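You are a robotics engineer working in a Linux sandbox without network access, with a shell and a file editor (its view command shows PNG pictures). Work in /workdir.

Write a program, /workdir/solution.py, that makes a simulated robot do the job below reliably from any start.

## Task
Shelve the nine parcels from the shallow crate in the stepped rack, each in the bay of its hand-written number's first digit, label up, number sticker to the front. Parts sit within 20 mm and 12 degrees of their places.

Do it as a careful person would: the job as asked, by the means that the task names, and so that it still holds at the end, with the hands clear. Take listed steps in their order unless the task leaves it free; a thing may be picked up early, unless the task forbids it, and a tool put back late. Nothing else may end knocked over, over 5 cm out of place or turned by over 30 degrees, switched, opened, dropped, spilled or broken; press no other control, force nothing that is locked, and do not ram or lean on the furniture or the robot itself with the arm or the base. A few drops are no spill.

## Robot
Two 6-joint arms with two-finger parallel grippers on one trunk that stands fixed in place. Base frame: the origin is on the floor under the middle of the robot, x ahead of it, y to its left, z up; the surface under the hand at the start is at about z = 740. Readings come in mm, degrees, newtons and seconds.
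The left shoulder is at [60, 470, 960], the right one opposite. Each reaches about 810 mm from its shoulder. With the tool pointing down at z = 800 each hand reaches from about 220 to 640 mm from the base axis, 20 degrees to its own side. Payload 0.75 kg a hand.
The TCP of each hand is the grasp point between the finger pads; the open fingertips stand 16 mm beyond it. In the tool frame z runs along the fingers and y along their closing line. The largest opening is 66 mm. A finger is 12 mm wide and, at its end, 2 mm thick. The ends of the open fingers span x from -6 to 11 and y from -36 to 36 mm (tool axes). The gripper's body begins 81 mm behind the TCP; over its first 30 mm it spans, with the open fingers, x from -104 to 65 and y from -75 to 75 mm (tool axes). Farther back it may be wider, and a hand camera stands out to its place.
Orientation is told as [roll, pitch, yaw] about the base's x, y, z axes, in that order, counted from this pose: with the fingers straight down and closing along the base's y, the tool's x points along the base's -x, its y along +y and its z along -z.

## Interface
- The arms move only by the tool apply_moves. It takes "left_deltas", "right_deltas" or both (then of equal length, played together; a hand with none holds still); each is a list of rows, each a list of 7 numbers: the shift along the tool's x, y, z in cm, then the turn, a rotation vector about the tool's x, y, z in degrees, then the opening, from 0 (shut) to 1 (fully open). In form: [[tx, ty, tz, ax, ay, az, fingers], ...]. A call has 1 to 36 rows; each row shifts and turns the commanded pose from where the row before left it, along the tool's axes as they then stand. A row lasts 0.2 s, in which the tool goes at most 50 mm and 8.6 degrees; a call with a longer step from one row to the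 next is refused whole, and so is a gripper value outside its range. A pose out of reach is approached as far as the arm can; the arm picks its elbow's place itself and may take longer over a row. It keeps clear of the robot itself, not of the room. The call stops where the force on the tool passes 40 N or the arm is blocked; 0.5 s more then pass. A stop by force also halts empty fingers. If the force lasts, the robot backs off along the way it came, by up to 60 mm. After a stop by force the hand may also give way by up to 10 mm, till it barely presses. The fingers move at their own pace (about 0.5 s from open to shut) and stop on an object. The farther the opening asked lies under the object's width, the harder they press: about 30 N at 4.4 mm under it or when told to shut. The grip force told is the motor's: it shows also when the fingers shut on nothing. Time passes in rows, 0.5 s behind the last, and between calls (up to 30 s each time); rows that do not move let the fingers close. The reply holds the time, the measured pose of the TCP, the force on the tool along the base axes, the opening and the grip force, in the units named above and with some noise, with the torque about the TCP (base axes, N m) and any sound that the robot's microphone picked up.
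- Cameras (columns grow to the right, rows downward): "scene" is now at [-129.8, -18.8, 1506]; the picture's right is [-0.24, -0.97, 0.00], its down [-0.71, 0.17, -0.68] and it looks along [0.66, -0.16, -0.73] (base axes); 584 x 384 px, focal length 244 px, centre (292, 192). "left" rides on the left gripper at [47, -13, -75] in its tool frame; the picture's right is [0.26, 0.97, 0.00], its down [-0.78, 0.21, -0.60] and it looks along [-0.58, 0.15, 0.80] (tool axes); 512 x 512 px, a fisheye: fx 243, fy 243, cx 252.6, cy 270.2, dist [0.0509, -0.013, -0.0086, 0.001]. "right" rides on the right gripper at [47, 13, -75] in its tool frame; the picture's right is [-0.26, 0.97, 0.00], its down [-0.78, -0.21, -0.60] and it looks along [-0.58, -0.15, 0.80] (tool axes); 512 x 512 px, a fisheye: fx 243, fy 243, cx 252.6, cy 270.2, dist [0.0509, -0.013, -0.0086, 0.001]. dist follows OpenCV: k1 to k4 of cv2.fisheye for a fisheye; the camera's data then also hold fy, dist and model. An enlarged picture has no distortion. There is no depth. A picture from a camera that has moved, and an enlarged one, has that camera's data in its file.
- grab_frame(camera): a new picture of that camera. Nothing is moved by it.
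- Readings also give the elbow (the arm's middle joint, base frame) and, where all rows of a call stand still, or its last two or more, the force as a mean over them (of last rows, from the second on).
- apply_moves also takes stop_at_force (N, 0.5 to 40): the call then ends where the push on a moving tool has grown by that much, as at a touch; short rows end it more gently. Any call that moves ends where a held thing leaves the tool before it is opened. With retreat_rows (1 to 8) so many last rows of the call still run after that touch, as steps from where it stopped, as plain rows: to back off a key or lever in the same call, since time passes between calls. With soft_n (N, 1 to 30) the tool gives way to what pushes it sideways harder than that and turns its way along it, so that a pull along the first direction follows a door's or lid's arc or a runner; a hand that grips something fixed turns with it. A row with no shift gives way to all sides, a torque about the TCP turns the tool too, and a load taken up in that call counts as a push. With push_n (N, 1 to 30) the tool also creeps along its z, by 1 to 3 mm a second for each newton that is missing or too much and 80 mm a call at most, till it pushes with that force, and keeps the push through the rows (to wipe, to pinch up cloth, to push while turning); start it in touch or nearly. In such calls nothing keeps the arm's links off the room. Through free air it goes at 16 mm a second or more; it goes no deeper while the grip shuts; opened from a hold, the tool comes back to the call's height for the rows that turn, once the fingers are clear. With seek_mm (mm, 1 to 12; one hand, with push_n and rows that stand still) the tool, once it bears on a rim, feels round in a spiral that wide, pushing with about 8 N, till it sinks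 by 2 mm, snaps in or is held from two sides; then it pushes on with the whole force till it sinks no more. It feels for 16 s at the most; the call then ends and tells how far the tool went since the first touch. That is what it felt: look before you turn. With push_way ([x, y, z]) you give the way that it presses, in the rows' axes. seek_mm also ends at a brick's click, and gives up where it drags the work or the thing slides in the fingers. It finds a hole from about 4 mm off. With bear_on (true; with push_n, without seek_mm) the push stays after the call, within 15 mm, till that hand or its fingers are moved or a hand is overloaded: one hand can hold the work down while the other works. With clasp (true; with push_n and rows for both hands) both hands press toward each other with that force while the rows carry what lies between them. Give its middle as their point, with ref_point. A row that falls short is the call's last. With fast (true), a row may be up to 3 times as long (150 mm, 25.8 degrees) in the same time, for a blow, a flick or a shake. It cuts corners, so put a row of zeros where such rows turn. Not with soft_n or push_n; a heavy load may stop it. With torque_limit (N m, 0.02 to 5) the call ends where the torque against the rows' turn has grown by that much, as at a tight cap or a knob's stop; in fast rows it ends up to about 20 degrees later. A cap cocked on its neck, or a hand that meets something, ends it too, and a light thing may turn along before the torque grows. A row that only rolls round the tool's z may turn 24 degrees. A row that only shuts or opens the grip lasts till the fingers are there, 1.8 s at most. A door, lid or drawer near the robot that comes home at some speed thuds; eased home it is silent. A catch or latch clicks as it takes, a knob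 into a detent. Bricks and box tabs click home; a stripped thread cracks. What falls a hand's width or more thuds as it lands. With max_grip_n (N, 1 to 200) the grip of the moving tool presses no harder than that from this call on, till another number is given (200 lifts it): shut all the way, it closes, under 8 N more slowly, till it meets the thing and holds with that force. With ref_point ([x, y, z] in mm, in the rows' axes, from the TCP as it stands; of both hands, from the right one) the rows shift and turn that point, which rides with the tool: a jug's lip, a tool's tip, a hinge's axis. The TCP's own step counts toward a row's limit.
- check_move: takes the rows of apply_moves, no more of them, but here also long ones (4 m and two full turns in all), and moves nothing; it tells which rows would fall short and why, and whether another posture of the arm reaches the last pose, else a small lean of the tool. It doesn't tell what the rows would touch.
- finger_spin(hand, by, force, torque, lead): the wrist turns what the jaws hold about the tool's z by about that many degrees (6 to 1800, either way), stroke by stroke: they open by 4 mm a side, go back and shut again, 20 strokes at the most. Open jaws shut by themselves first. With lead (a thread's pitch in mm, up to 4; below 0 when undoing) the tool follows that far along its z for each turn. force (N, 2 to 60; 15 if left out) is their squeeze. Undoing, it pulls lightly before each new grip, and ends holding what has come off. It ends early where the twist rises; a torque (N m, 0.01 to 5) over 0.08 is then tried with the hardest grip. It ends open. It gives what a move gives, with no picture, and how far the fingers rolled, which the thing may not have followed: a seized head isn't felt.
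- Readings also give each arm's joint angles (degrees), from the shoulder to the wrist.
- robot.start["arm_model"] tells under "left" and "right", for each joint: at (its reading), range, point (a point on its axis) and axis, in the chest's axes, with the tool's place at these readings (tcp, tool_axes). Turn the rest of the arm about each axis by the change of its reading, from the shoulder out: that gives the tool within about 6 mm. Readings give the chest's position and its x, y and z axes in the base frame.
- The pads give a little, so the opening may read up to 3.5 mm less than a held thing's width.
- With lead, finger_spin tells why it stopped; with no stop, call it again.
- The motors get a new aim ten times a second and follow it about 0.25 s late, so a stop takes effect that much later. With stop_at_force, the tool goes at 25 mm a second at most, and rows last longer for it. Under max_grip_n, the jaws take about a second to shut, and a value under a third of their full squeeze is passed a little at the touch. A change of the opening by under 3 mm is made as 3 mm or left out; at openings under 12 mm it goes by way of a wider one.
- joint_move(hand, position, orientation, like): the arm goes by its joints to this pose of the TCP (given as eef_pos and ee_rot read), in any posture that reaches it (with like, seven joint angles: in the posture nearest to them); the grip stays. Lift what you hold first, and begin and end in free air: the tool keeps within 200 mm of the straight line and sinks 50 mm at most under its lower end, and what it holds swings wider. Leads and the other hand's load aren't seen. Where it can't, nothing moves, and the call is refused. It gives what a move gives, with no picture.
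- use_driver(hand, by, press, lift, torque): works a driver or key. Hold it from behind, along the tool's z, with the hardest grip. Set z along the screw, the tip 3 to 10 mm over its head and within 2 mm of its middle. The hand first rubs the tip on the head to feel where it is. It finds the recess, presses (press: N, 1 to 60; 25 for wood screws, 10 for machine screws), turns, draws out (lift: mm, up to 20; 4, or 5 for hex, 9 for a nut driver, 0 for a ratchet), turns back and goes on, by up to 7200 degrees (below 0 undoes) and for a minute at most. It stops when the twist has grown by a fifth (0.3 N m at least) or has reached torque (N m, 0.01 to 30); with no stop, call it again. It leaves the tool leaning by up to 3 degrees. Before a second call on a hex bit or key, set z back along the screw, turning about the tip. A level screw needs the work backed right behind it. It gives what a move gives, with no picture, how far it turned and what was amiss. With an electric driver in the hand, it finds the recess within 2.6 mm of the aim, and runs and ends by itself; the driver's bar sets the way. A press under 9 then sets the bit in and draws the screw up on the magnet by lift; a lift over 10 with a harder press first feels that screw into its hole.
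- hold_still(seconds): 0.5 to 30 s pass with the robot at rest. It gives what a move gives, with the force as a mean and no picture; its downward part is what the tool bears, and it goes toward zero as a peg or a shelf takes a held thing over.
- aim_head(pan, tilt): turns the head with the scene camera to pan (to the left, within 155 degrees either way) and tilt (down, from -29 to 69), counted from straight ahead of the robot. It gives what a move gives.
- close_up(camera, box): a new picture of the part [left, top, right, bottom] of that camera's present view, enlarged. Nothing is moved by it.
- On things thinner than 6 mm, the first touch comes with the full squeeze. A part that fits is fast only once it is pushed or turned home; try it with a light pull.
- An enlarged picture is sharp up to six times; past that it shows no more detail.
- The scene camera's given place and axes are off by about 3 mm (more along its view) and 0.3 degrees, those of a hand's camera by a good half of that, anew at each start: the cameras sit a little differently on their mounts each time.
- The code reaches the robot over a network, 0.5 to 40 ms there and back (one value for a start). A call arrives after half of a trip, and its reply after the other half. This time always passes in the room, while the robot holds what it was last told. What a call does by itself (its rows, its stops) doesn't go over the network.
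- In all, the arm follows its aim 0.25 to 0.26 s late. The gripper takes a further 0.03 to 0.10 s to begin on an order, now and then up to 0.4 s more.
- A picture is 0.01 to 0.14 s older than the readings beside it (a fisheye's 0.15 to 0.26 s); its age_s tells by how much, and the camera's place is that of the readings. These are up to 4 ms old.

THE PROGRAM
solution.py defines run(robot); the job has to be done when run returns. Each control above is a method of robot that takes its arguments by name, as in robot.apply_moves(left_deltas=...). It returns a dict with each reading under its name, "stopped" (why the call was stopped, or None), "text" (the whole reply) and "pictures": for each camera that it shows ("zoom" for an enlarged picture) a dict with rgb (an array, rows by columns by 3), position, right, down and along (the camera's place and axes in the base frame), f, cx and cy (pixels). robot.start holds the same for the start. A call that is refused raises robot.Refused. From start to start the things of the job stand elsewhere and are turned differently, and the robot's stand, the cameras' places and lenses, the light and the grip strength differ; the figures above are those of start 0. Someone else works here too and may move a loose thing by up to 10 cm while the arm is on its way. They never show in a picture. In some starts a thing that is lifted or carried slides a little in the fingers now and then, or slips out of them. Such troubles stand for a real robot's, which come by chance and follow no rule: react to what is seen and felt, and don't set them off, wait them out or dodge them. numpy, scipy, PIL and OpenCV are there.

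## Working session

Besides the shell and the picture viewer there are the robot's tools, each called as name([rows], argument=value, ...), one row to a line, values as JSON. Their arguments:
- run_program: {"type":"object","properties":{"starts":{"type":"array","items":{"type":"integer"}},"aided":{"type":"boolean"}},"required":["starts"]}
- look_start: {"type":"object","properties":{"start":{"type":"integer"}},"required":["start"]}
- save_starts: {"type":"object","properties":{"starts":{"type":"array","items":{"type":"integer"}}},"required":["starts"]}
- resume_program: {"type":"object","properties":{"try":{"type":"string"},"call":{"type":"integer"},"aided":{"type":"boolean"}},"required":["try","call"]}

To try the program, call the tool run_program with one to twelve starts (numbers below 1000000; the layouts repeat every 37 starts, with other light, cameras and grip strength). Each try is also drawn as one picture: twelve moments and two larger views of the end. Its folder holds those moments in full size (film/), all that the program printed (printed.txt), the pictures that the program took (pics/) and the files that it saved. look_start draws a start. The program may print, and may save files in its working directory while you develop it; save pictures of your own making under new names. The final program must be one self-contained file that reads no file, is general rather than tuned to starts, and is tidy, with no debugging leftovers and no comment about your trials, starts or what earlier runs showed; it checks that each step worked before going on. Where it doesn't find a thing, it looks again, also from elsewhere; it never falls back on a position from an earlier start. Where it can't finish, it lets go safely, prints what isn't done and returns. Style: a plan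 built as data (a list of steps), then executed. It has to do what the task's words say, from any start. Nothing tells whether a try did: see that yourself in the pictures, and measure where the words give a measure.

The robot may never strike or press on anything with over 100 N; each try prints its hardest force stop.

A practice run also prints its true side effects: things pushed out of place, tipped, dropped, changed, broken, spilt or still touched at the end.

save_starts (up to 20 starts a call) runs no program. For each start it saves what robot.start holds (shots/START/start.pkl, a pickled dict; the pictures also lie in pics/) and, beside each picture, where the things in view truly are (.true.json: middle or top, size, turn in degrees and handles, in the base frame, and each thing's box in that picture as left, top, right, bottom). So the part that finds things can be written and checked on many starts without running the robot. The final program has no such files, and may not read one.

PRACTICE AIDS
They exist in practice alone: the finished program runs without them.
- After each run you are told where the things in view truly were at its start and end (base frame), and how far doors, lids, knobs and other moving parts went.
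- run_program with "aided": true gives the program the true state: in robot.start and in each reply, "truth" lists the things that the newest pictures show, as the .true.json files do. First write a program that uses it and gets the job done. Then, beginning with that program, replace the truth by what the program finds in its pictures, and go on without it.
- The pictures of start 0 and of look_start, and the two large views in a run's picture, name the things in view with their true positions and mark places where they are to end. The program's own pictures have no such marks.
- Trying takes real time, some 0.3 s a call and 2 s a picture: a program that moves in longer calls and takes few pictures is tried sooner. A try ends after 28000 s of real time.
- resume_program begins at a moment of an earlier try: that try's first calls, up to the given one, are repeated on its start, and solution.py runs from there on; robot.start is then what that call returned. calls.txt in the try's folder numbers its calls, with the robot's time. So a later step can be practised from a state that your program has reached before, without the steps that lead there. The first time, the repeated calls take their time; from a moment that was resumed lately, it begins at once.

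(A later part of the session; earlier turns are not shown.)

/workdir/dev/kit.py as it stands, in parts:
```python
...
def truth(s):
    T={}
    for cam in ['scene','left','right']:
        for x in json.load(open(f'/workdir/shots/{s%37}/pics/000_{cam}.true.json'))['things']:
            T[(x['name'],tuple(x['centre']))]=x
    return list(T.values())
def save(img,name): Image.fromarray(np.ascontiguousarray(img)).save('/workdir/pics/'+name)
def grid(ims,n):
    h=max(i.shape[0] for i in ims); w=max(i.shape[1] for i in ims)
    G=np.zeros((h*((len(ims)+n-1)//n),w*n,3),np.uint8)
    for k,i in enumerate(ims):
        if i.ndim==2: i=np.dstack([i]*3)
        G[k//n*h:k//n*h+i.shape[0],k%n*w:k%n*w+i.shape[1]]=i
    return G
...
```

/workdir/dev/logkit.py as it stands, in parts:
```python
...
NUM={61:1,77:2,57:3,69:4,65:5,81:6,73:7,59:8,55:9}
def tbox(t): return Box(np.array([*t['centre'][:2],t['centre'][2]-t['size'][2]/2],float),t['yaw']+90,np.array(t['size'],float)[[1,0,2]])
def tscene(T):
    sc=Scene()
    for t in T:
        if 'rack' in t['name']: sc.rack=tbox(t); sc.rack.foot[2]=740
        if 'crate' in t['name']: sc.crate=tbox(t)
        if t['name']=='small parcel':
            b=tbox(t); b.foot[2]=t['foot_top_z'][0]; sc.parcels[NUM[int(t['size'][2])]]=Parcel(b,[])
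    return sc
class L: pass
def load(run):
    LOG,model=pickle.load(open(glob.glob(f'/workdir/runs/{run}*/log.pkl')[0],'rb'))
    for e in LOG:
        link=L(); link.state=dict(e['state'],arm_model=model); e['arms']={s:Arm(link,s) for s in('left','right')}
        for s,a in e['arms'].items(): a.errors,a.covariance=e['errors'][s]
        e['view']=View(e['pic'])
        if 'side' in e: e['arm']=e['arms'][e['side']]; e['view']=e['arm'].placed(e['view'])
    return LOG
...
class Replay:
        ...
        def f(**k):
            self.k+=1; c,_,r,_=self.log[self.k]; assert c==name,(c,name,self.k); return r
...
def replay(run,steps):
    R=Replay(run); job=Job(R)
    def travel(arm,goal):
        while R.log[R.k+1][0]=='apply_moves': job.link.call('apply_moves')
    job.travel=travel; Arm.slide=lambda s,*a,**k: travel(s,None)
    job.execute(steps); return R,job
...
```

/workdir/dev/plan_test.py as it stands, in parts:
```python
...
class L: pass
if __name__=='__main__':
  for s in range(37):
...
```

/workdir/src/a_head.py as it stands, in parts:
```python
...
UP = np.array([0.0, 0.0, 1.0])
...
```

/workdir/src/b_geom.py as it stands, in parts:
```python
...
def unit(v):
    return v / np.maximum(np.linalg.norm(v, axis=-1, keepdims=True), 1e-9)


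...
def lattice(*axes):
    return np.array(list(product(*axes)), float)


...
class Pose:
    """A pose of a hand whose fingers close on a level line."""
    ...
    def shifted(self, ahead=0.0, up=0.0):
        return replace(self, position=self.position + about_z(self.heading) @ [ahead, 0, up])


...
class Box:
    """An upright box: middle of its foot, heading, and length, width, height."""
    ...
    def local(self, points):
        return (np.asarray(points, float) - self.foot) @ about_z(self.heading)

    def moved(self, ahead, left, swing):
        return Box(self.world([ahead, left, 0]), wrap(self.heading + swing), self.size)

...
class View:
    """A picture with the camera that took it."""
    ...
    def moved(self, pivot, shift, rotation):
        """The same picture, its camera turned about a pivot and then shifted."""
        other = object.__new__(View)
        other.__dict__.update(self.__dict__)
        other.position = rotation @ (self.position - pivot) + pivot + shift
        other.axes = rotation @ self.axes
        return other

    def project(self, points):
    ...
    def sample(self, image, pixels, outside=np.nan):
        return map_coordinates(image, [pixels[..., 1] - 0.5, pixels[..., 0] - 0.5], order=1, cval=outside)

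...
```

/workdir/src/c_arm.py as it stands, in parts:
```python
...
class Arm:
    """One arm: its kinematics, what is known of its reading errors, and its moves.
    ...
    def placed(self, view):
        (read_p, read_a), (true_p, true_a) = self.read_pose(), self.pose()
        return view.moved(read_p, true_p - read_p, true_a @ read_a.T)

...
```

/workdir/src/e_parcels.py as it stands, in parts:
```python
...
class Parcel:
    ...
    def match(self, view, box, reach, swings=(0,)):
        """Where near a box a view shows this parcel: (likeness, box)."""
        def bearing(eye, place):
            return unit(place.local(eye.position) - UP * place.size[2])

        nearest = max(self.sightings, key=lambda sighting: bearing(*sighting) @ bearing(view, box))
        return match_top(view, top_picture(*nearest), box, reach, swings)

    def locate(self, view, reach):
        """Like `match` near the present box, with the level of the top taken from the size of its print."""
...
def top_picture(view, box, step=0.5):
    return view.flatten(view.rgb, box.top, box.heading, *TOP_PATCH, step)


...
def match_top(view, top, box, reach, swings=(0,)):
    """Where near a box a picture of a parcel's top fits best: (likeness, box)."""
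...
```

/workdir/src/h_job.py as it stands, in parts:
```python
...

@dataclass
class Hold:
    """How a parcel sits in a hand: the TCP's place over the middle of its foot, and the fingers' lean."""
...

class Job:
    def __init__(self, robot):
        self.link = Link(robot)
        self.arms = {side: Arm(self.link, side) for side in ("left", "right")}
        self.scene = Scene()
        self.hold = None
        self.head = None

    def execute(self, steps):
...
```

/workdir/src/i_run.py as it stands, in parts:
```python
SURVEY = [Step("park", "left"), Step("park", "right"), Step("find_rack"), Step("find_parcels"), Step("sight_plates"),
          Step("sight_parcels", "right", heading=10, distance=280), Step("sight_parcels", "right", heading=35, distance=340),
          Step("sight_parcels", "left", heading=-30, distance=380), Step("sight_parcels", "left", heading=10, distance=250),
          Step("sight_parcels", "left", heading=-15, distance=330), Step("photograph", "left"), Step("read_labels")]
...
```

```bash
cd /workdir && grep  'LOCATE\|SIGHT\|MAKE\|^--' runs/017_start29/trace.txt | cut -c1-300 | tail -52; tail -50 runs/017_start29/trace.txt | cut -c1-200
```

```text
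      SIGHT_RACK 158
      SIGHT_RACK 142
      SIGHT_RACK 121
      SIGHT_RACK 172
-- sight_parcels right None False 0.0 10 280
      SIGHT_LABELS 8
-- sight_parcels right None False 0.0 35 340
      SIGHT_LABELS 8
-- sight_parcels left None False 0.0 -30 380
      SIGHT_LABELS 9
-- sight_parcels left None False 0.0 10 250
      SIGHT_LABELS 8
-- sight_parcels left None False 0.0 -15 330
      SIGHT_LABELS 9
-- photograph left None False 0.0 0.0 0.0
-- read_labels None None False 0.0 0.0 0.0
      MAKE_PLAN [('l', 'pick', 1, False, 0), ('r', 'pick', 1, False, 0), ('l', 'pick', 3, False, 0), ('r', 'pick', 3, False, 0), ('l', 'pick', 2, False, 0), ('r', 'pick', 2, False, 0), ('l', 'pick', 6, False, 0), ('r', 'pick', 6, False, 0), ('l', 'pick', 4, False, 0), ('r', 'pick', 4, False, 0), ('l
-- pick left 1 False 0 0.0 0.0
      LOCATE 0.97 shift [-1.8  0.6 -2. ] 0.0
-- relay left 1 False 0.0 0.0 0.0
-- pick right 1 False 0 0.0 0.0
      LOCATE 0.98 shift [ 3.9 -2.7 -4. ] -0.5
-- shelve right 1 False 0.0 0.0 0.0
      SIGHT_RACK 27
      LOCATE 0.96 shift [ 0.7  0.8 -4. ] -0.5
-- pick left 3 False 0 0.0 0.0
      LOCATE 0.93 shift [-2.5  1.9  0. ] -0.5
-- relay left 3 False 0.0 0.0 0.0
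-- pick right 3 False 0 0.0 0.0
      LOCATE 0.94 shift [ 6.8 -2.2 -4. ] 0.0
-- shelve right 3 False 0.0 0.0 0.0
      SIGHT_RACK 44
      LOCATE 0.92 shift [-0.1 -0.5 -4. ] 0.0
-- pick left 2 False 0 0.0 0.0
      LOCATE 0.77 shift [-0.1 -1.5  0. ] 0.0
-- relay left 2 False 0.0 0.0 0.0
-- pick right 2 False 0 0.0 0.0
      LOCATE 0.92 shift [ 5.1 -2.2 -2. ] 0.5
-- shelve right 2 False 0.0 0.0 0.0
      SIGHT_RACK 24
      LOCATE 0.94 shift [ 0.4  1.4 -2. ] 0.0
-- pick left 6 False 0 0.0 0.0
      LOCATE 0.88 shift [-3.2  1.3  0. ] 0.5
-- relay left 6 False 0.0 0.0 0.0
-- pick right 6 False 0 0.0 0.0
      LOCATE 0.84 shift [ 5.4 -1.2 -4. ] 1.0
-- shelve right 6 False 0.0 0.0 0.0
      SIGHT_RACK 29
      LOCATE 0.94 shift [ 3.   1.5 -4. ] 0.5
-- pick left 4 False 0 0.0 0.0
      LOCATE 0.92 shift [-3.5  2.1  0. ] 0.5
-- relay left 4 False 0.0 0.0 0.0
        miss [ 2.6  2.9 11. ] [ 1.  -1.1  0.1] [-3.5  1.7  3.6 -1.2 -1.3 -0. ]
228 397.8 right 3  [ 432.4 -111.4  918.3] 0.1 1.1 F [2.9, 3.5, 1.1] gap 59.8 0.0 
229 400.5 right 11  [ 432.6 -113.1  986.1] -0.0 0.9 F [-9.4, -9.9, -4.4] gap 59.8 0.1 
        miss [ 0.2 -1.7 -2.2] [-0.2  0.2 -0.1] [ 1.9  0.4 -1.3 -0.7  0.8 -0. ]
230 grab_frame {'camera': 'right'}
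      TRUTH 6 [ 433. -112.  934.  -90.    1.] -> [ 436. -108.  886.  -90.    0.]
      LOCATE 0.94 shift [ 3.   1.5 -4. ] 0.5
-- pick left 4 False 0 0.0 0.0
231 404.6 right 16  [ 327.3 -466.5 1040.7] -0.2 0.0 F [6.1, 0.2, 1.5] gap 59.8 0.0 
        miss [-2.8  3.5  0.7] [-0.1 -0.  -0.2] [-0.1 -1.5  0.7  0.5  1.  -0. ]
232 407.5 left 12  [358.9 412.5 862.8] -12.6 -0.5 F [-0.1, 0.7, 3.7] gap 66.0 0.0 
        miss [0.5 1.2 0. ] [0.1 0.4 0.4] [-1.1  1.1  0.9  1.5 -1.2  0. ]
233 grab_frame {'camera': 'left'}
      LOCATE 0.92 shift [-3.5  2.1  0. ] 0.5
234 409.6 left 6  [355.2 412.9 854.5] -12.8 0.4 F [1.5, -0.8, 3.4] gap 66.0 0.0 
        miss [ 0.3 -1.2  0.7] [-0.1 -0.3 -0.3] [ 0.8  0.9  1.3 -1.1 -0.9 -0. ]
235 411.3 left 6  [356.1 414.2 850.2] -12.7 0.3 F [-0.1, 0.2, 3.6] gap 66.0 0.0 
        miss [0.8 0.2 1.4] [-0.  -0.3 -0.1] [-0.3  1.1  0.9 -0.2 -0.9 -0. ]
236 413.4 left 8  [357.4 415.4 824.4] -12.5 0.5 F [1.5, -0.5, 3.0] gap 66.0 0.0 
        miss [1.9 1.7 1.3] [ 0.  -0.5  0. ] [ 0.3  0.8  1.1  0.6 -0.9  0. ]
237 415.1 left 6  [356.9 413.8 810.9] -12.1 0.2 F [1.9, -0.3, 3.8] gap 66.0 0.0 
        miss [1.7 0.  0.7] [-0.3 -0.2  0.4] [-0.2  1.1  1.4 -1.1 -1.  -0. ]
238 416.9 left 6  [356.7 412.1 804.6] -12.6 0.4 F [1.7, 0.1, 2.5] gap 66.0 0.1 
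        miss [ 1.9 -1.7  1.8] [-0.2 -0.4 -0.1] [-0.7  0.7  1.   1.1 -0.9  0. ]
239 419.4 left 6 {'max_grip_n': 14.0} [356.6 412.6 803.8] -12.8 0.5 F [-2.6, 1.5, 3.5] gap 49.9 14.0 
240 grab_frame {'camera': 'left'}
      TRUTH 4 [ 361.  417.  780. -104.    0.] -> [ 360.  413.  780. -103.    0.]
      HELD true-think [ 4.9  1.1 -1.4] tilt 0.0
241 422.5 left 13  [355.9 412.8 901.4] -13.0 0.7 F [1.5, 0.6, -8.0] gap 49.9 12.3 
        miss [-0.8  0.   0.4] [ 0.1 -0.1 -0.2] [-1.5 -2.1 -1.7 -0.7  1.  -0. ]
242 grab_frame {'camera': 'left'}
      TRUTH 4 [ 360.  413.  780. -103.    0.] -> [ 357.  415.  857. -103.    0.]
      HELD true-think [  2.2   2.3 -22. ] tilt 0.0
-- relay left 4 False 0.0 0.0 0.0
243 427.1 left 20  [ 89.6   0.2 916.7] -0.4 0.8 F [-0.1, 8.8, -2.4] gap 49.9 12.1 
        miss [-2.1  0.2 -5.1] [ 0.7 -0.3 -0.4] [-0.4  0.6 -1.3  0.5  1.1  0. ]
244 grab_frame {'camera': 'left'}
      TRUTH 4 [ 357.  415.  857. -103.    0.] -> [ 93.   4. 878. -90.   1.]
      HELD true-think [  4.9   3.5 -16.3] tilt 1.0
245 428.8 left 6  [ 92.1  -0.7 911.2] 0.2 0.5 F [-0.7, -11.0, -2.8] gap 49.9 12.4 
        miss [ 0.5 -0.7 -2.7] [-0.1  0.1  0.2] [ 2.9 -1.4  0.9  0.1 -1.1  0. ]
246 430.5 left 6  [ 91.9   0.9 908.2] 0.3 0.5 F [1.2, -12.4, -3.1] gap 49.9 12.4 
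        miss [ 0.3  0.9 -0.7] [0.1 0.1 0.3] [-1.9 -1.6  1.  -0.2 -1.  -0. ]
247 432.2 left 6  [ 92.4   0.4 904.9] 0.3 0.5 F [0.0, 5.0, 13.2] gap 50.2 13.5 
        miss [ 0.7  0.4 11.3] [-0.5  0.   0.3] [-0.5  4.9  4.4  1.5 -3.4 -0. ]
248 433.9 left 6  [ 93.3  -8.2 906.4] -0.2 0.6 F [-0.2, -4.2, -0.2] gap 50.1 11.9 
        miss [ 1.7 -8.2 17.7] [-2.9 -0.1 -0.2] [ 1.   0.   1.  -0.4 -1.1 -0. ]
249 grab_frame {'camera': 'scene'}
      TRUTH 4 [ 93.   4. 878. -90.   1.] -> [ 96.  -7. 868. -90.   2.]
cpu 14.369720479
```

```bash
cd /workdir && cat >> dev/logkit.py <<'E'
class Log:
    def __init__(self,run):
        self.dir=sorted(glob.glob(f'/workdir/runs/{run}'))[0]; self.log=pickle.load(open(self.dir+'/log.pkl','rb')); self.seed=int(self.dir.split('start')[-1])
    def pics(self,f=lambda i,k,x:True): return [i for i,(c,k,r,x) in enumerate(self.log) if x and f(i,k,x)]
    def arm(self,i):
        c,k,r,x=self.log[i]; link=L(); link.state=dict(self.log[0][2],**r); a=Arm(link,k['camera']); a.errors,a.covariance=x['errors'][a.side]; return a
    def raw(self,i): return View(list(self.log[i][2]['pictures'].values())[0])
    def view(self,i): return self.raw(i) if self.log[i][1]['camera']=='scene' else self.arm(i).placed(self.raw(i))
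    def extra(self,i): return self.log[i][3]
    def true(self,i): return {NUM.get(int(t['size'][2])):t for t in self.log[i][2].get('truth') or [] if t['name']=='small parcel'}
E
cat > dev/t10.py <<'E'
from logkit import *
A,B=Log('017_start29'),Log('017_start3')
p26=B.pics(lambda i,k,x:x['hold'] and x['hold']['pitch']>20)
O=load('015_start0'); old=[e for e in O if e['tag'] in('gripped','held') and e['hold']['pitch']>30]
print(p26,[(e['n'],round(e['hold']['pitch'])) for e in old])
save(grid([A.raw(i).rgb for i in (240,242,244)]+[B.raw(331).rgb]+[B.raw(i).rgb for i in (p26[0],p26[-1])]+[e['view'].rgb for e in old[:1]+old[-1:]],4),'a.png')
E
python dev/t10.py
```

```text
[215, 217, 219, 220] [(1, 34), (1, 34), (1, 34), (6, 48), (6, 48), (6, 48)]
```

View /workdir/pics/a.png

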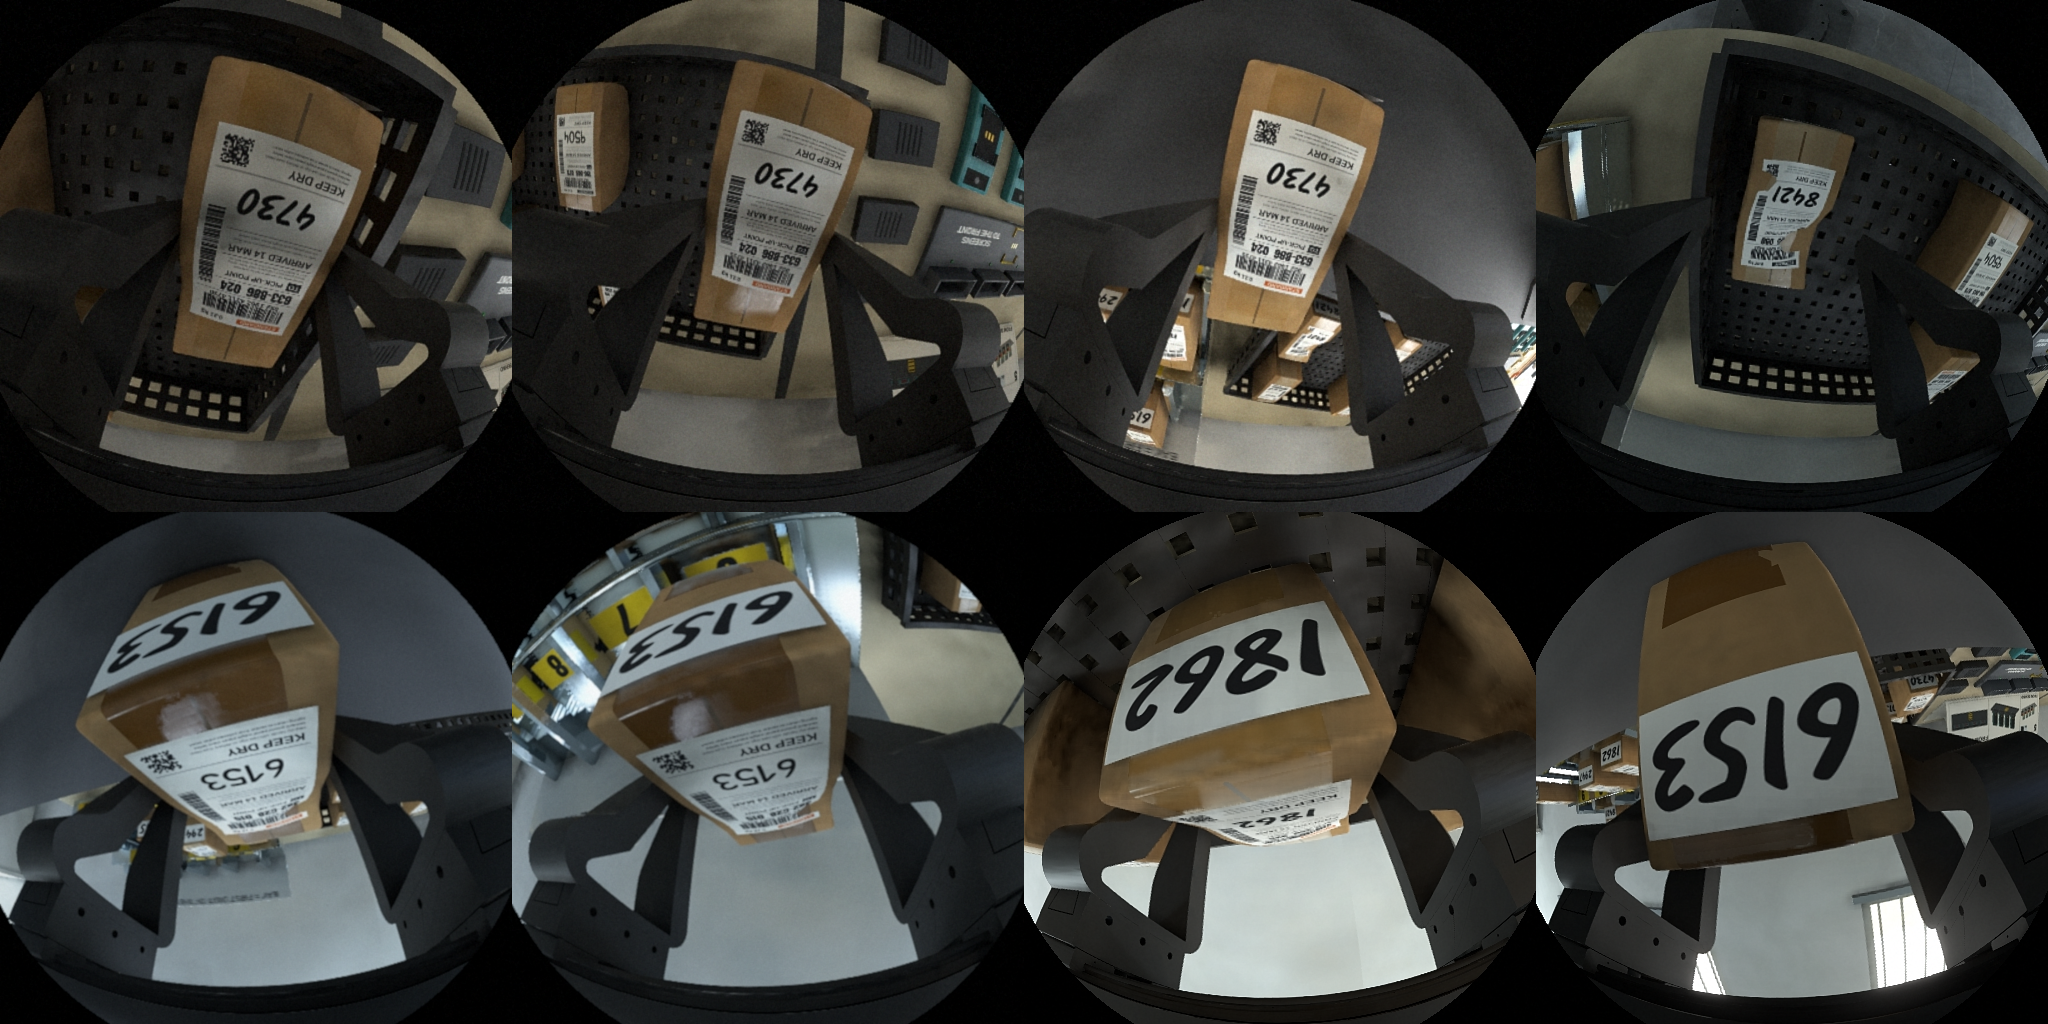

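```bash
cd /workdir && python - <<'E'
s=open('/workdir/src/h_job.py').read()
a=s.index('@dataclass\nclass Hold'); b=s.index('class Job:')
s=s[:a]+s[b:]
open('/workdir/src/h_job.py','w').write(s)
open('/workdir/src/g_hold.py','w').write('''

# ---------------------------------------------------------------- a parcel in the hand

@dataclass
class Hold:
    """How a parcel sits in a hand: the TCP's place over the middle of its foot, and the fingers' lean."""
    side: str
    number: int
    backwards: bool
    ahead: float
    up: float
    pitch: float

    def pose_for(self, box):
        """The hand's pose that puts the held parcel where this box is."""
        return Pose(box.foot, box.heading + 180 * self.backwards, self.pitch).shifted(self.ahead, self.up)

    def in_tool(self, points):
        """From the parcel's axes to the tool's."""
        pose = self.pose_for(Box(np.zeros(3), 0.0, None))
        return (points - pose.position) @ pose.axes


class HoldWatch:
    """Follows a held parcel by the pattern that its top and near end showed to the hand camera at the grip."""

    def __init__(self, view, pose, hold, size):
        position, axes = pose
        self.view, self.first = view.moved(position, -position, axes.T), hold
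        length, width, height = size
        across = np.arange(4 - width / 2, width / 2 - 3, 2.5)
        near = length / 2 if hold.backwards else -length / 2
        top = lattice(np.arange(3 - length / 2, length / 2 - 2, 2.5), across, [height])
        end = lattice([near], across, np.arange(3, height - 2, 2.5))
        points = np.vstack([top, end])
        normals = np.vstack([np.tile(UP, (len(top), 1)), np.tile([np.sign(near), 0, 0], (len(end), 1))])
        rays = self.view.position - hold.in_tool(points)
        facing = (unit(rays) * (hold.in_tool(points + normals) - hold.in_tool(points))).sum(1)
        seen = (facing > 0.2) & (-unit(rays) @ self.view.axes[:, 2] > 0.6)
        self.points, self.weights = points[seen], facing[seen] / facing[seen].sum()

    def shades(self, rgb, blur, holds):
        """The pattern that a picture shows on the parcel, for each way it might be held."""
        image = cv2.GaussianBlur(np.sqrt(rgb.min(-1).astype(np.float32)), (0, 0), blur)
        values = self.view.sample(image, self.view.project([hold.in_tool(self.points) for hold in holds]), 0.0)
        return unit((values - (values @ self.weights)[:, None]) * np.sqrt(self.weights))

    def find(self, rgb, hold):
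        """How the parcel sits in a new picture: (likeness, hold)."""
        for blur, *changes in ((7, range(-15, 16, 3), range(-9, 34, 3), range(-24, 25, 6)),
                               (4, *[np.arange(-3, 3.1, 1.5)] * 2, range(-6, 7, 2)),
                               (2, *[np.arange(-1, 1.1, 0.5)] * 2, range(-2, 3))):
            changes = lattice(*changes)
            holds = [replace(hold, ahead=hold.ahead + ahead, up=hold.up + up, pitch=hold.pitch + pitch)
                     for ahead, up, pitch in changes]
            likeness = self.shades(rgb, blur, holds) @ self.shades(self.view.rgb, blur, [self.first])[0]
            best = np.argmax(likeness - 0.001 * np.linalg.norm(changes, axis=1))
            hold = holds[best]
        return float(likeness[best]), hold
''')
E
cat > dev/t11.py <<'E'
from logkit import *
def test(view,pose,hold,size,later,tag):
    w=HoldWatch(view,pose,hold,size)
    for rgb in later:
        t=time.time(); l,h=w.find(rgb,hold); print(tag,round(hold.pitch),len(w.points),round(l,2),np.array([h.ahead-hold.ahead,h.up-hold.up,h.pitch-hold.pitch]),round(time.time()-t,1),end=' | ')
    print()
if __name__=='__main__':
  for run in sys.argv[1:]:
    A=Log(run); I=A.pics(lambda i,k,x:x['hold'] and k['camera']!='scene'); groups=[]
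    for i in I:
        if groups and A.extra(groups[-1][0])['hold']==A.extra(i)['hold']: groups[-1].append(i)
        else: groups.append([i])
    for g in groups:
        x=A.extra(g[0]); h=Hold(**x['hold']); test(A.view(g[0]),A.arm(g[0]).pose(),h,x['boxes'][h.number]['size'],[A.raw(i).rgb for i in g[1:3]],(g[0],h.number))
  O=load('015_start0'); old=[e for e in O if e['tag'] in('gripped','held')]; sc=tscene(truth(0))
  for k in range(0,len(old),3):
    e=old[k]; h=Hold(**e['hold']); test(e['view'],e['arm'].pose(),h,sc.parcels[h.number].box.size,[o['view'].rgb for o in old[k+1:k+3]],(h.number,h.backwards))
E
python dev/t11.py 017_start29 017_start3
```

```text
(46, 1) 0 0 0.0 [0. 0. 0.] 0.2 | (46, 1) 0 0 0.0 [0. 0. 0.] 0.2 | 
(70, 1) 0 0 0.0 [0. 0. 0.] 0.1 | (70, 1) 0 0 0.0 [0. 0. 0.] 0.1 | 
(96, 3) 0 0 0.0 [0. 0. 0.] 0.1 | (96, 3) 0 0 0.0 [0. 0. 0.] 0.1 | 
(119, 3) 0 0 0.0 [0. 0. 0.] 0.1 | (119, 3) 0 0 0.0 [0. 0. 0.] 0.1 | 
(144, 2) 0 0 0.0 [0. 0. 0.] 0.1 | (144, 2) 0 0 0.0 [0. 0. 0.] 0.1 | 
(168, 2) 0 20 0.98 [0. 0. 0.] 0.1 | (168, 2) 0 20 0.96 [ 1.  1. -2.] 0.1 | 
(193, 6) 0 0 0.0 [0. 0. 0.] 0.2 | (193, 6) 0 0 0.0 [0. 0. 0.] 0.1 | 
(216, 6) 0 57 1.0 [0. 0. 0.] 0.1 | (216, 6) 0 57 1.0 [0. 0. 0.] 0.1 | 
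(240, 4) 1 0 0.0 [0. 0. 0.] 0.1 | (240, 4) 1 0 0.0 [0. 0. 0.] 0.1 | 
(45, 1) 0 0 0.0 [0. 0. 0.] 0.1 | (45, 1) 0 0 0.0 [0. 0. 0.] 0.1 | 
(71, 1) 0 0 0.0 [0. 0. 0.] 0.1 | (71, 1) 0 0 0.0 [0. 0. 0.] 0.1 | 
(96, 3) 0 0 0.0 [0. 0. 0.] 0.1 | (96, 3) 0 0 0.0 [0. 0. 0.] 0.1 | 
(119, 3) 0 0 0.0 [0. 0. 0.] 0.1 | (119, 3) 0 0 0.0 [0. 0. 0.] 0.1 | 
(144, 2) -1 0 0.0 [0. 0. 0.] 0.1 | (144, 2) -1 0 0.0 [0. 0. 0.] 0.1 | 
(168, 2) 0 48 0.96 [-0.5  7.   7. ] 0.1 | (168, 2) 0 48 0.91 [-11.   -1.5  -1. ] 0.1 | 
(192, 6) 0 0 0.0 [0. 0. 0.] 0.1 | (192, 6) 0 0 0.0 [0. 0. 0.] 0.1 | 
(215, 6) 26 576 1.0 [0. 0. 0.] 0.4 | (215, 6) 26 576 1.0 [0. 0. 0.] 0.4 | 
(241, 4) 0 0 0.0 [0. 0. 0.] 0.2 | (241, 4) 0 0 0.0 [0. 0. 0.] 0.2 | 
(264, 4) 0 0 0.0 [0. 0. 0.] 0.1 | (264, 4) 0 0 0.0 [0. 0. 0.] 0.1 | 
(289, 5) 10 0 0.0 [0. 0. 0.] 0.1 | (289, 5) 10 0 0.0 [0. 0. 0.] 0.1 | 
(313, 5) 0 0 0.0 [0. 0. 0.] 0.1 | (313, 5) 0 0 0.0 [0. 0. 0.] 0.1 | 
(1, False) 34 950 0.83 [ 0.5 -0.5  0. ] 0.4 | (1, False) 34 950 0.71 [2.  6.5 6. ] 0.3 | 
(2, False) 0 680 0.98 [0. 0. 0.] 0.3 | (2, False) 0 680 0.93 [0. 0. 0.] 0.3 | 
(5, True) 26 1040 0.9 [ 2.  -0.5  0. ] 0.4 | (5, True) 26 1040 0.91 [0.5 0.  2. ] 0.4 | 
(5, False) 0 656 1.0 [0. 0. 0.] 0.3 | (5, False) 0 656 0.89 [-1.   4.5 -1. ] 0.6 | 
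(8, False) 0 629 0.93 [0. 0. 0.] 0.4 | (8, False) 0 629 0.89 [-1.  1. -2.] 0.2 | 
(6, False) 48 479 0.83 [-1. -4. -5.] 0.2 | (6, False) 48 479 0.8 [-2.  14.5 17. ] 0.2 | 
(6, False) 0 760 0.98 [0.5 0.  1. ] 0.3 | (6, False) 0 760 0.95 [0.5 0.  1. ] 0.3 | 
(9, False) 10 756 0.99 [-0.5  0.5  0. ] 0.3 | (9, False) 10 756 0.97 [-1.  1.  0.] 0.4 | 
```

```bash
cd /workdir && cat > dev/t12.py <<'E'
from logkit import *
for run in ('017_start3','017_start29'):
    R,job=replay(run,SURVEY); A=Log(run)
    for i in A.pics(lambda i,k,x:not x['hold'] and x['step']['action'] in('pick','shelve') and k['camera']!='scene'):
        x=A.extra(i); n=x['step']['number']; p=job.scene.parcels[n]; p.box=Box(**x['boxes'][n]); v=A.view(i)
        l,b=p.locate(v,22); t=A.true(i).get(n)
        each=[match_top(v,top_picture(*s),b,3)[0] for s in p.sightings]
        others=sorted([q.match(v,b,6,(-2,0,2))[0] for m,q in job.scene.parcels.items() if m!=n])[-2:]
        print(i,n,x['step']['action'],round(l,2),np.array(each),'others',np.array(others),'err',t and tbox(t).local(b.top)-[0,0,t['size'][2]])
E
python dev/t12.py
```

```text
38 1 pick 0.97 [0.95 0.87 0.88 0.95 0.97 0.95 0.97] others [0.7  0.74] err [-4.67 -9.86  5.03]
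62 1 pick 0.97 [0.94 0.88 0.88 0.97 0.99 0.97 0.98] others [0.76 0.78] err [-6.97 -0.67  9.03]
85 1 shelve 0.94 [0.95 0.87 0.88 0.94 0.96 0.94 0.96] others [0.73 0.75] err [-9.17  6.31 -6.47]
88 3 pick 0.95 [0.96 0.8  0.81 0.95 0.61 0.96 0.97] others [0.63 0.75] err [-8.52 -8.41 -1.16]
111 3 pick 0.95 [0.95 0.81 0.82 0.95 0.64 0.96 0.97] others [0.73 0.79] err [-8.09 -1.36  8.84]
133 3 shelve 0.94 [0.95 0.81 0.81 0.94 0.58 0.94 0.95] others [0.7  0.73] err [ -6.3    5.18 -10.66]
136 2 pick 0.85 [0.87 0.86 0.89 0.96 0.85 0.96 0.96] others [0.62 0.74] err [3.53 5.66 8.1 ]
160 2 pick 0.93 [0.89 0.9  0.93 0.94 0.86 0.94 0.93] others [0.66 0.71] err [-6.05 -1.87  8.1 ]
182 2 shelve 0.95 [0.87 0.87 0.88 0.95 0.83 0.95 0.95] others [0.58 0.74] err [-6.6  5.2 -7.4]
185 6 pick 0.95 [0.95 0.78 0.83 0.93 0.93 0.93 0.93] others [0.72 0.72] err [ -6.44 -10.19   4.49]
207 6 pick 0.89 [0.89 0.8  0.87 0.95 0.95 0.96 0.96] others [0.68 0.69] err [-6.28  2.23 14.49]
230 6 shelve 0.86 [0.89 0.79 0.85 0.92 0.92 0.92 0.92] others [0.62 0.69] err [ -4.64   9.81 -10.01]
233 4 pick 0.97 [0.97 0.74 0.79 0.94 0.94 0.94 0.95] others [0.64 0.71] err [ -7.27 -10.35   0.37]
256 4 pick 0.93 [0.93 0.65 0.85 0.97 0.95 0.97 0.96] others [0.64 0.69] err [-6.03 -1.38  8.37]
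278 4 shelve 0.62 [0.63 0.52 0.6  0.66 0.65 0.66 0.65] others [0.57 0.58] err [ -2.55   2.75 -13.13]
281 5 pick 0.96 [0.96 0.93 0.91 0.94 0.96 0.95 0.96] others [0.55 0.69] err [ 5.19 10.18  9.52]
306 5 pick 0.95 [0.97 0.96 0.94 0.95 0.96 0.96 0.95] others [0.51 0.76] err [10.15 -1.91  9.52]
328 5 shelve 0.89 [0.83 0.84 0.83 0.86 0.88 0.86 0.89] others [0.31 0.64] err [ -1.05   3.63 -11.98]
331 8 pick 0.54 [0.92 0.54 0.85 0.86 0.84] others [0.24 0.36] err [ -3.69 -12.26  11.01]
38 1 pick 0.96 [0.93 0.88 0.9  0.93 0.97 0.95 0.96] others [0.69 0.73] err [-23.45 -18.2    2.17]
62 1 pick 0.98 [0.91 0.87 0.9  0.95 0.98 0.97 0.98] others [0.68 0.74] err [  0.44 -13.87   0.17]
85 1 shelve 0.96 [0.91 0.87 0.9  0.92 0.96 0.95 0.96] others [0.71 0.72] err [ 2.15  3.46 -3.33]
88 3 pick 0.93 [0.9  0.81 0.83 0.93 0.67 0.95 0.97] others [0.63 0.74] err [-23.71 -11.75  -3.32]
112 3 pick 0.94 [0.87 0.81 0.83 0.94 0.66 0.96 0.97] others [0.65 0.75] err [  1.48 -14.29  -1.32]
133 3 shelve 0.91 [0.89 0.82 0.84 0.91 0.64 0.94 0.96] others [0.67 0.73] err [10.19  2.49 -8.82]
136 2 pick 0.76 [0.78 0.83 0.88 0.94 0.76 0.94 0.94] others [0.52 0.57] err [20.35 15.02 13.34]
160 2 pick 0.92 [0.83 0.89 0.94 0.92 0.77 0.94 0.92] others [0.54 0.56] err [  0.65 -14.57   1.34]
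182 2 shelve 0.94 [0.81 0.86 0.9  0.93 0.77 0.95 0.94] others [0.54 0.56] err [ 6.91  2.7  -4.16]
185 6 pick 0.88 [0.88 0.77 0.83 0.86 0.86 0.86 0.86] others [0.63 0.7 ] err [-22.08 -13.73   9.67]
208 6 pick 0.84 [0.84 0.84 0.86 0.96 0.96 0.96 0.96] others [0.66 0.71] err [  0.37 -15.59   1.67]
230 6 shelve 0.94 [0.85 0.83 0.84 0.94 0.96 0.95 0.96] others [0.63 0.68] err [ 2.09 10.13 -2.83]
233 4 pick 0.92 [0.92 0.72 0.75 0.87 0.88 0.88 0.9 ] others [0.55 0.65] err [-21.29 -11.37   5.28]
```

```bash
cd /workdir && python - <<'E'
s=open('dev/logkit.py').read()
s=s.replace("link.state=dict(self.log[0][2],**r);","link.state={}; [link.state.update(e[2]) for e in self.log[:i+1]];")
open('dev/logkit.py','w').write(s)
s=open('src/g_hold.py').read()
s=s.replace('''        image = cv2.GaussianBlur(np.sqrt(rgb.min(-1).astype(np.float32)), (0, 0), blur)
''','''        grey = np.log(rgb.min(-1).astype(np.float32) + 10)
        image = cv2.GaussianBlur(grey, (0, 0), blur) - cv2.GaussianBlur(grey, (0, 0), 3 * blur)
''').replace("((7, range","((5, range").replace("(4, *[np","(3, *[np").replace("(2, *[np","(1.5, *[np")
open('src/g_hold.py','w').write(s)
E
python dev/t11.py 017_start29 017_start3; python dev/t12.py | cut -c1-150 | awk 'NR%2==1'
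```

```text
(46, 1) 0 756 0.92 [ 0.5 -0.5  0. ] 0.3 | (46, 1) 0 756 0.92 [ 0.5 -0.5  0. ] 0.3 | 
(70, 1) 0 756 1.0 [0. 0. 0.] 0.3 | (70, 1) 0 756 0.98 [0. 0. 0.] 0.3 | 
(96, 3) 0 722 0.96 [0. 0. 0.] 0.3 | (96, 3) 0 722 0.95 [0. 0. 0.] 0.4 | 
(119, 3) 0 722 0.98 [0. 0. 0.] 0.4 | (119, 3) 0 722 0.98 [0. 0. 0.] 0.4 | 
(144, 2) 0 646 0.55 [ 2.  -0.5  4. ] 0.3 | (144, 2) 0 646 0.72 [0.  0.5 1. ] 0.3 | 
(168, 2) 0 646 0.95 [0. 0. 0.] 0.3 | (168, 2) 0 646 0.94 [0. 0. 0.] 0.3 | 
(193, 6) 0 720 0.73 [-1.   0.5 -2. ] 0.3 | (193, 6) 0 720 0.84 [-0.5  3.   1. ] 0.3 | 
(216, 6) 0 720 0.97 [0.  4.5 1. ] 0.4 | (216, 6) 0 720 0.94 [-0.5  9.   0. ] 0.3 | 
(240, 4) 1 731 0.92 [ 3. 19.  0.] 0.3 | (240, 4) 1 731 0.95 [ 3. 19.  0.] 0.2 | 
(45, 1) 0 756 0.87 [0. 0. 0.] 0.3 | (45, 1) 0 756 0.94 [0. 0. 0.] 0.3 | 
(71, 1) 0 756 0.99 [0. 0. 0.] 0.3 | (71, 1) 0 756 0.99 [0. 0. 0.] 0.4 | 
(96, 3) 0 722 0.91 [0. 0. 0.] 0.3 | (96, 3) 0 722 0.93 [0. 0. 0.] 0.2 | 
(119, 3) 0 722 1.0 [0. 0. 0.] 0.3 | (119, 3) 0 722 0.98 [0. 0. 0.] 0.5 | 
(144, 2) -1 624 0.89 [-0.5  0.5  0. ] 0.3 | (144, 2) -1 624 0.9 [0. 0. 1.] 0.3 | 
(168, 2) 0 624 0.93 [0. 0. 0.] 0.3 | (168, 2) 0 624 0.96 [0. 0. 0.] 0.3 | 
(192, 6) 0 720 0.85 [0.5 0.  1. ] 0.3 | (192, 6) 0 720 0.91 [0. 0. 0.] 0.3 | 
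(215, 6) 26 1222 0.99 [0. 0. 0.] 0.5 | (215, 6) 26 1222 0.9 [0. 0. 0.] 0.5 | 
(241, 4) 0 774 0.77 [-1.  1. -2.] 0.3 | (241, 4) 0 774 0.87 [0. 0. 0.] 0.3 | 
(264, 4) 0 774 0.99 [0. 0. 0.] 0.3 | (264, 4) 0 774 0.97 [0. 0. 0.] 0.3 | 
(289, 5) 10 656 0.92 [0. 0. 0.] 0.3 | (289, 5) 10 656 0.91 [0. 0. 0.] 0.4 | 
(313, 5) 0 656 1.0 [0. 0. 0.] 0.3 | (313, 5) 0 656 0.97 [0. 0. 0.] 0.3 | 
(1, False) 34 950 0.91 [0. 0. 0.] 0.5 | (1, False) 34 950 0.6 [-0.5  6.   1. ] 0.6 | 
(2, False) 0 680 0.97 [0. 0. 0.] 0.4 | (2, False) 0 680 0.96 [0. 0. 0.] 0.3 | 
(5, True) 26 1040 0.61 [0.5 0.  0. ] 0.4 | (5, True) 26 1040 0.8 [0. 0. 0.] 0.3 | 
(5, False) 0 656 1.0 [0. 0. 0.] 0.3 | (5, False) 0 656 0.89 [-0.5  3.5 -0. ] 0.2 | 
(8, False) 0 629 0.91 [0. 0. 0.] 0.4 | (8, False) 0 629 0.88 [0. 0. 0.] 0.3 | 
(6, False) 48 479 0.8 [0. 0. 0.] 0.2 | (6, False) 48 479 0.83 [0. 1. 1.] 0.3 | 
(6, False) 0 760 0.96 [0. 0. 0.] 0.3 | (6, False) 0 760 0.91 [0. 0. 0.] 0.4 | 
(9, False) 10 756 1.0 [0. 0. 0.] 0.4 | (9, False) 10 756 0.98 [0. 0. 0.] 0.3 | 
38 1 pick 0.98 [0.95 0.88 0.88 0.95 0.98 0.95 0.98] others [0.71 0.73] err [-3.56 -1.94  3.03]
85 1 shelve 0.94 [0.95 0.88 0.88 0.94 0.96 0.94 0.96] others [0.7  0.77] err [-4.24  0.1   1.53]
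111 3 pick 0.95 [0.93 0.8  0.81 0.95 0.65 0.96 0.97] others [0.68 0.77] err [-3.93 -0.11 -3.16]
136 2 pick 0.86 [0.88 0.87 0.9  0.96 0.86 0.97 0.97] others [0.65 0.71] err [ 3.11 -4.09  2.1 ]
182 2 shelve 0.95 [0.88 0.88 0.89 0.95 0.84 0.95 0.95] others [0.6  0.72] err [-4.49  0.01  0.6 ]
207 6 pick 0.91 [0.91 0.81 0.87 0.96 0.95 0.96 0.95] others [0.65 0.73] err [-2.71  0.03 -1.51]
233 4 pick 0.97 [0.97 0.74 0.79 0.94 0.93 0.94 0.95] others [0.62 0.69] err [-4.   -2.58  2.37]
278 4 shelve 0.93 [0.93 0.66 0.76 0.92 0.93 0.92 0.93] others [0.62 0.72] err [-3.58 -0.26 -1.13]
306 5 pick 0.95 [0.97 0.96 0.95 0.95 0.96 0.96 0.96] others [0.5  0.75] err [ 6.66 -3.71 -0.48]
331 8 pick 0.54 [0.94 0.54 0.86 0.86 0.85] others [0.26 0.37] err [-2.82 -1.38  3.01]
62 1 pick 0.98 [0.92 0.88 0.91 0.95 0.98 0.97 0.98] others [0.67 0.72] err [-3.16 -2.67  0.17]
88 3 pick 0.93 [0.89 0.8  0.82 0.93 0.67 0.95 0.96] others [0.6  0.74] err [-6.8  -2.91  2.68]
133 3 shelve 0.92 [0.88 0.81 0.83 0.92 0.65 0.94 0.96] others [0.65 0.73] err [-3.67 -3.15 -0.82]
160 2 pick 0.92 [0.83 0.88 0.93 0.93 0.77 0.94 0.92] others [0.55 0.56] err [-2.86 -3.24  1.34]
185 6 pick 0.88 [0.88 0.78 0.83 0.87 0.87 0.87 0.88] others [0.67 0.68] err [-6.06 -4.57  3.67]
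230 6 shelve 0.94 [0.84 0.84 0.84 0.95 0.96 0.96 0.97] others [0.62 0.72] err [-3.56 -3.44  1.17]
```

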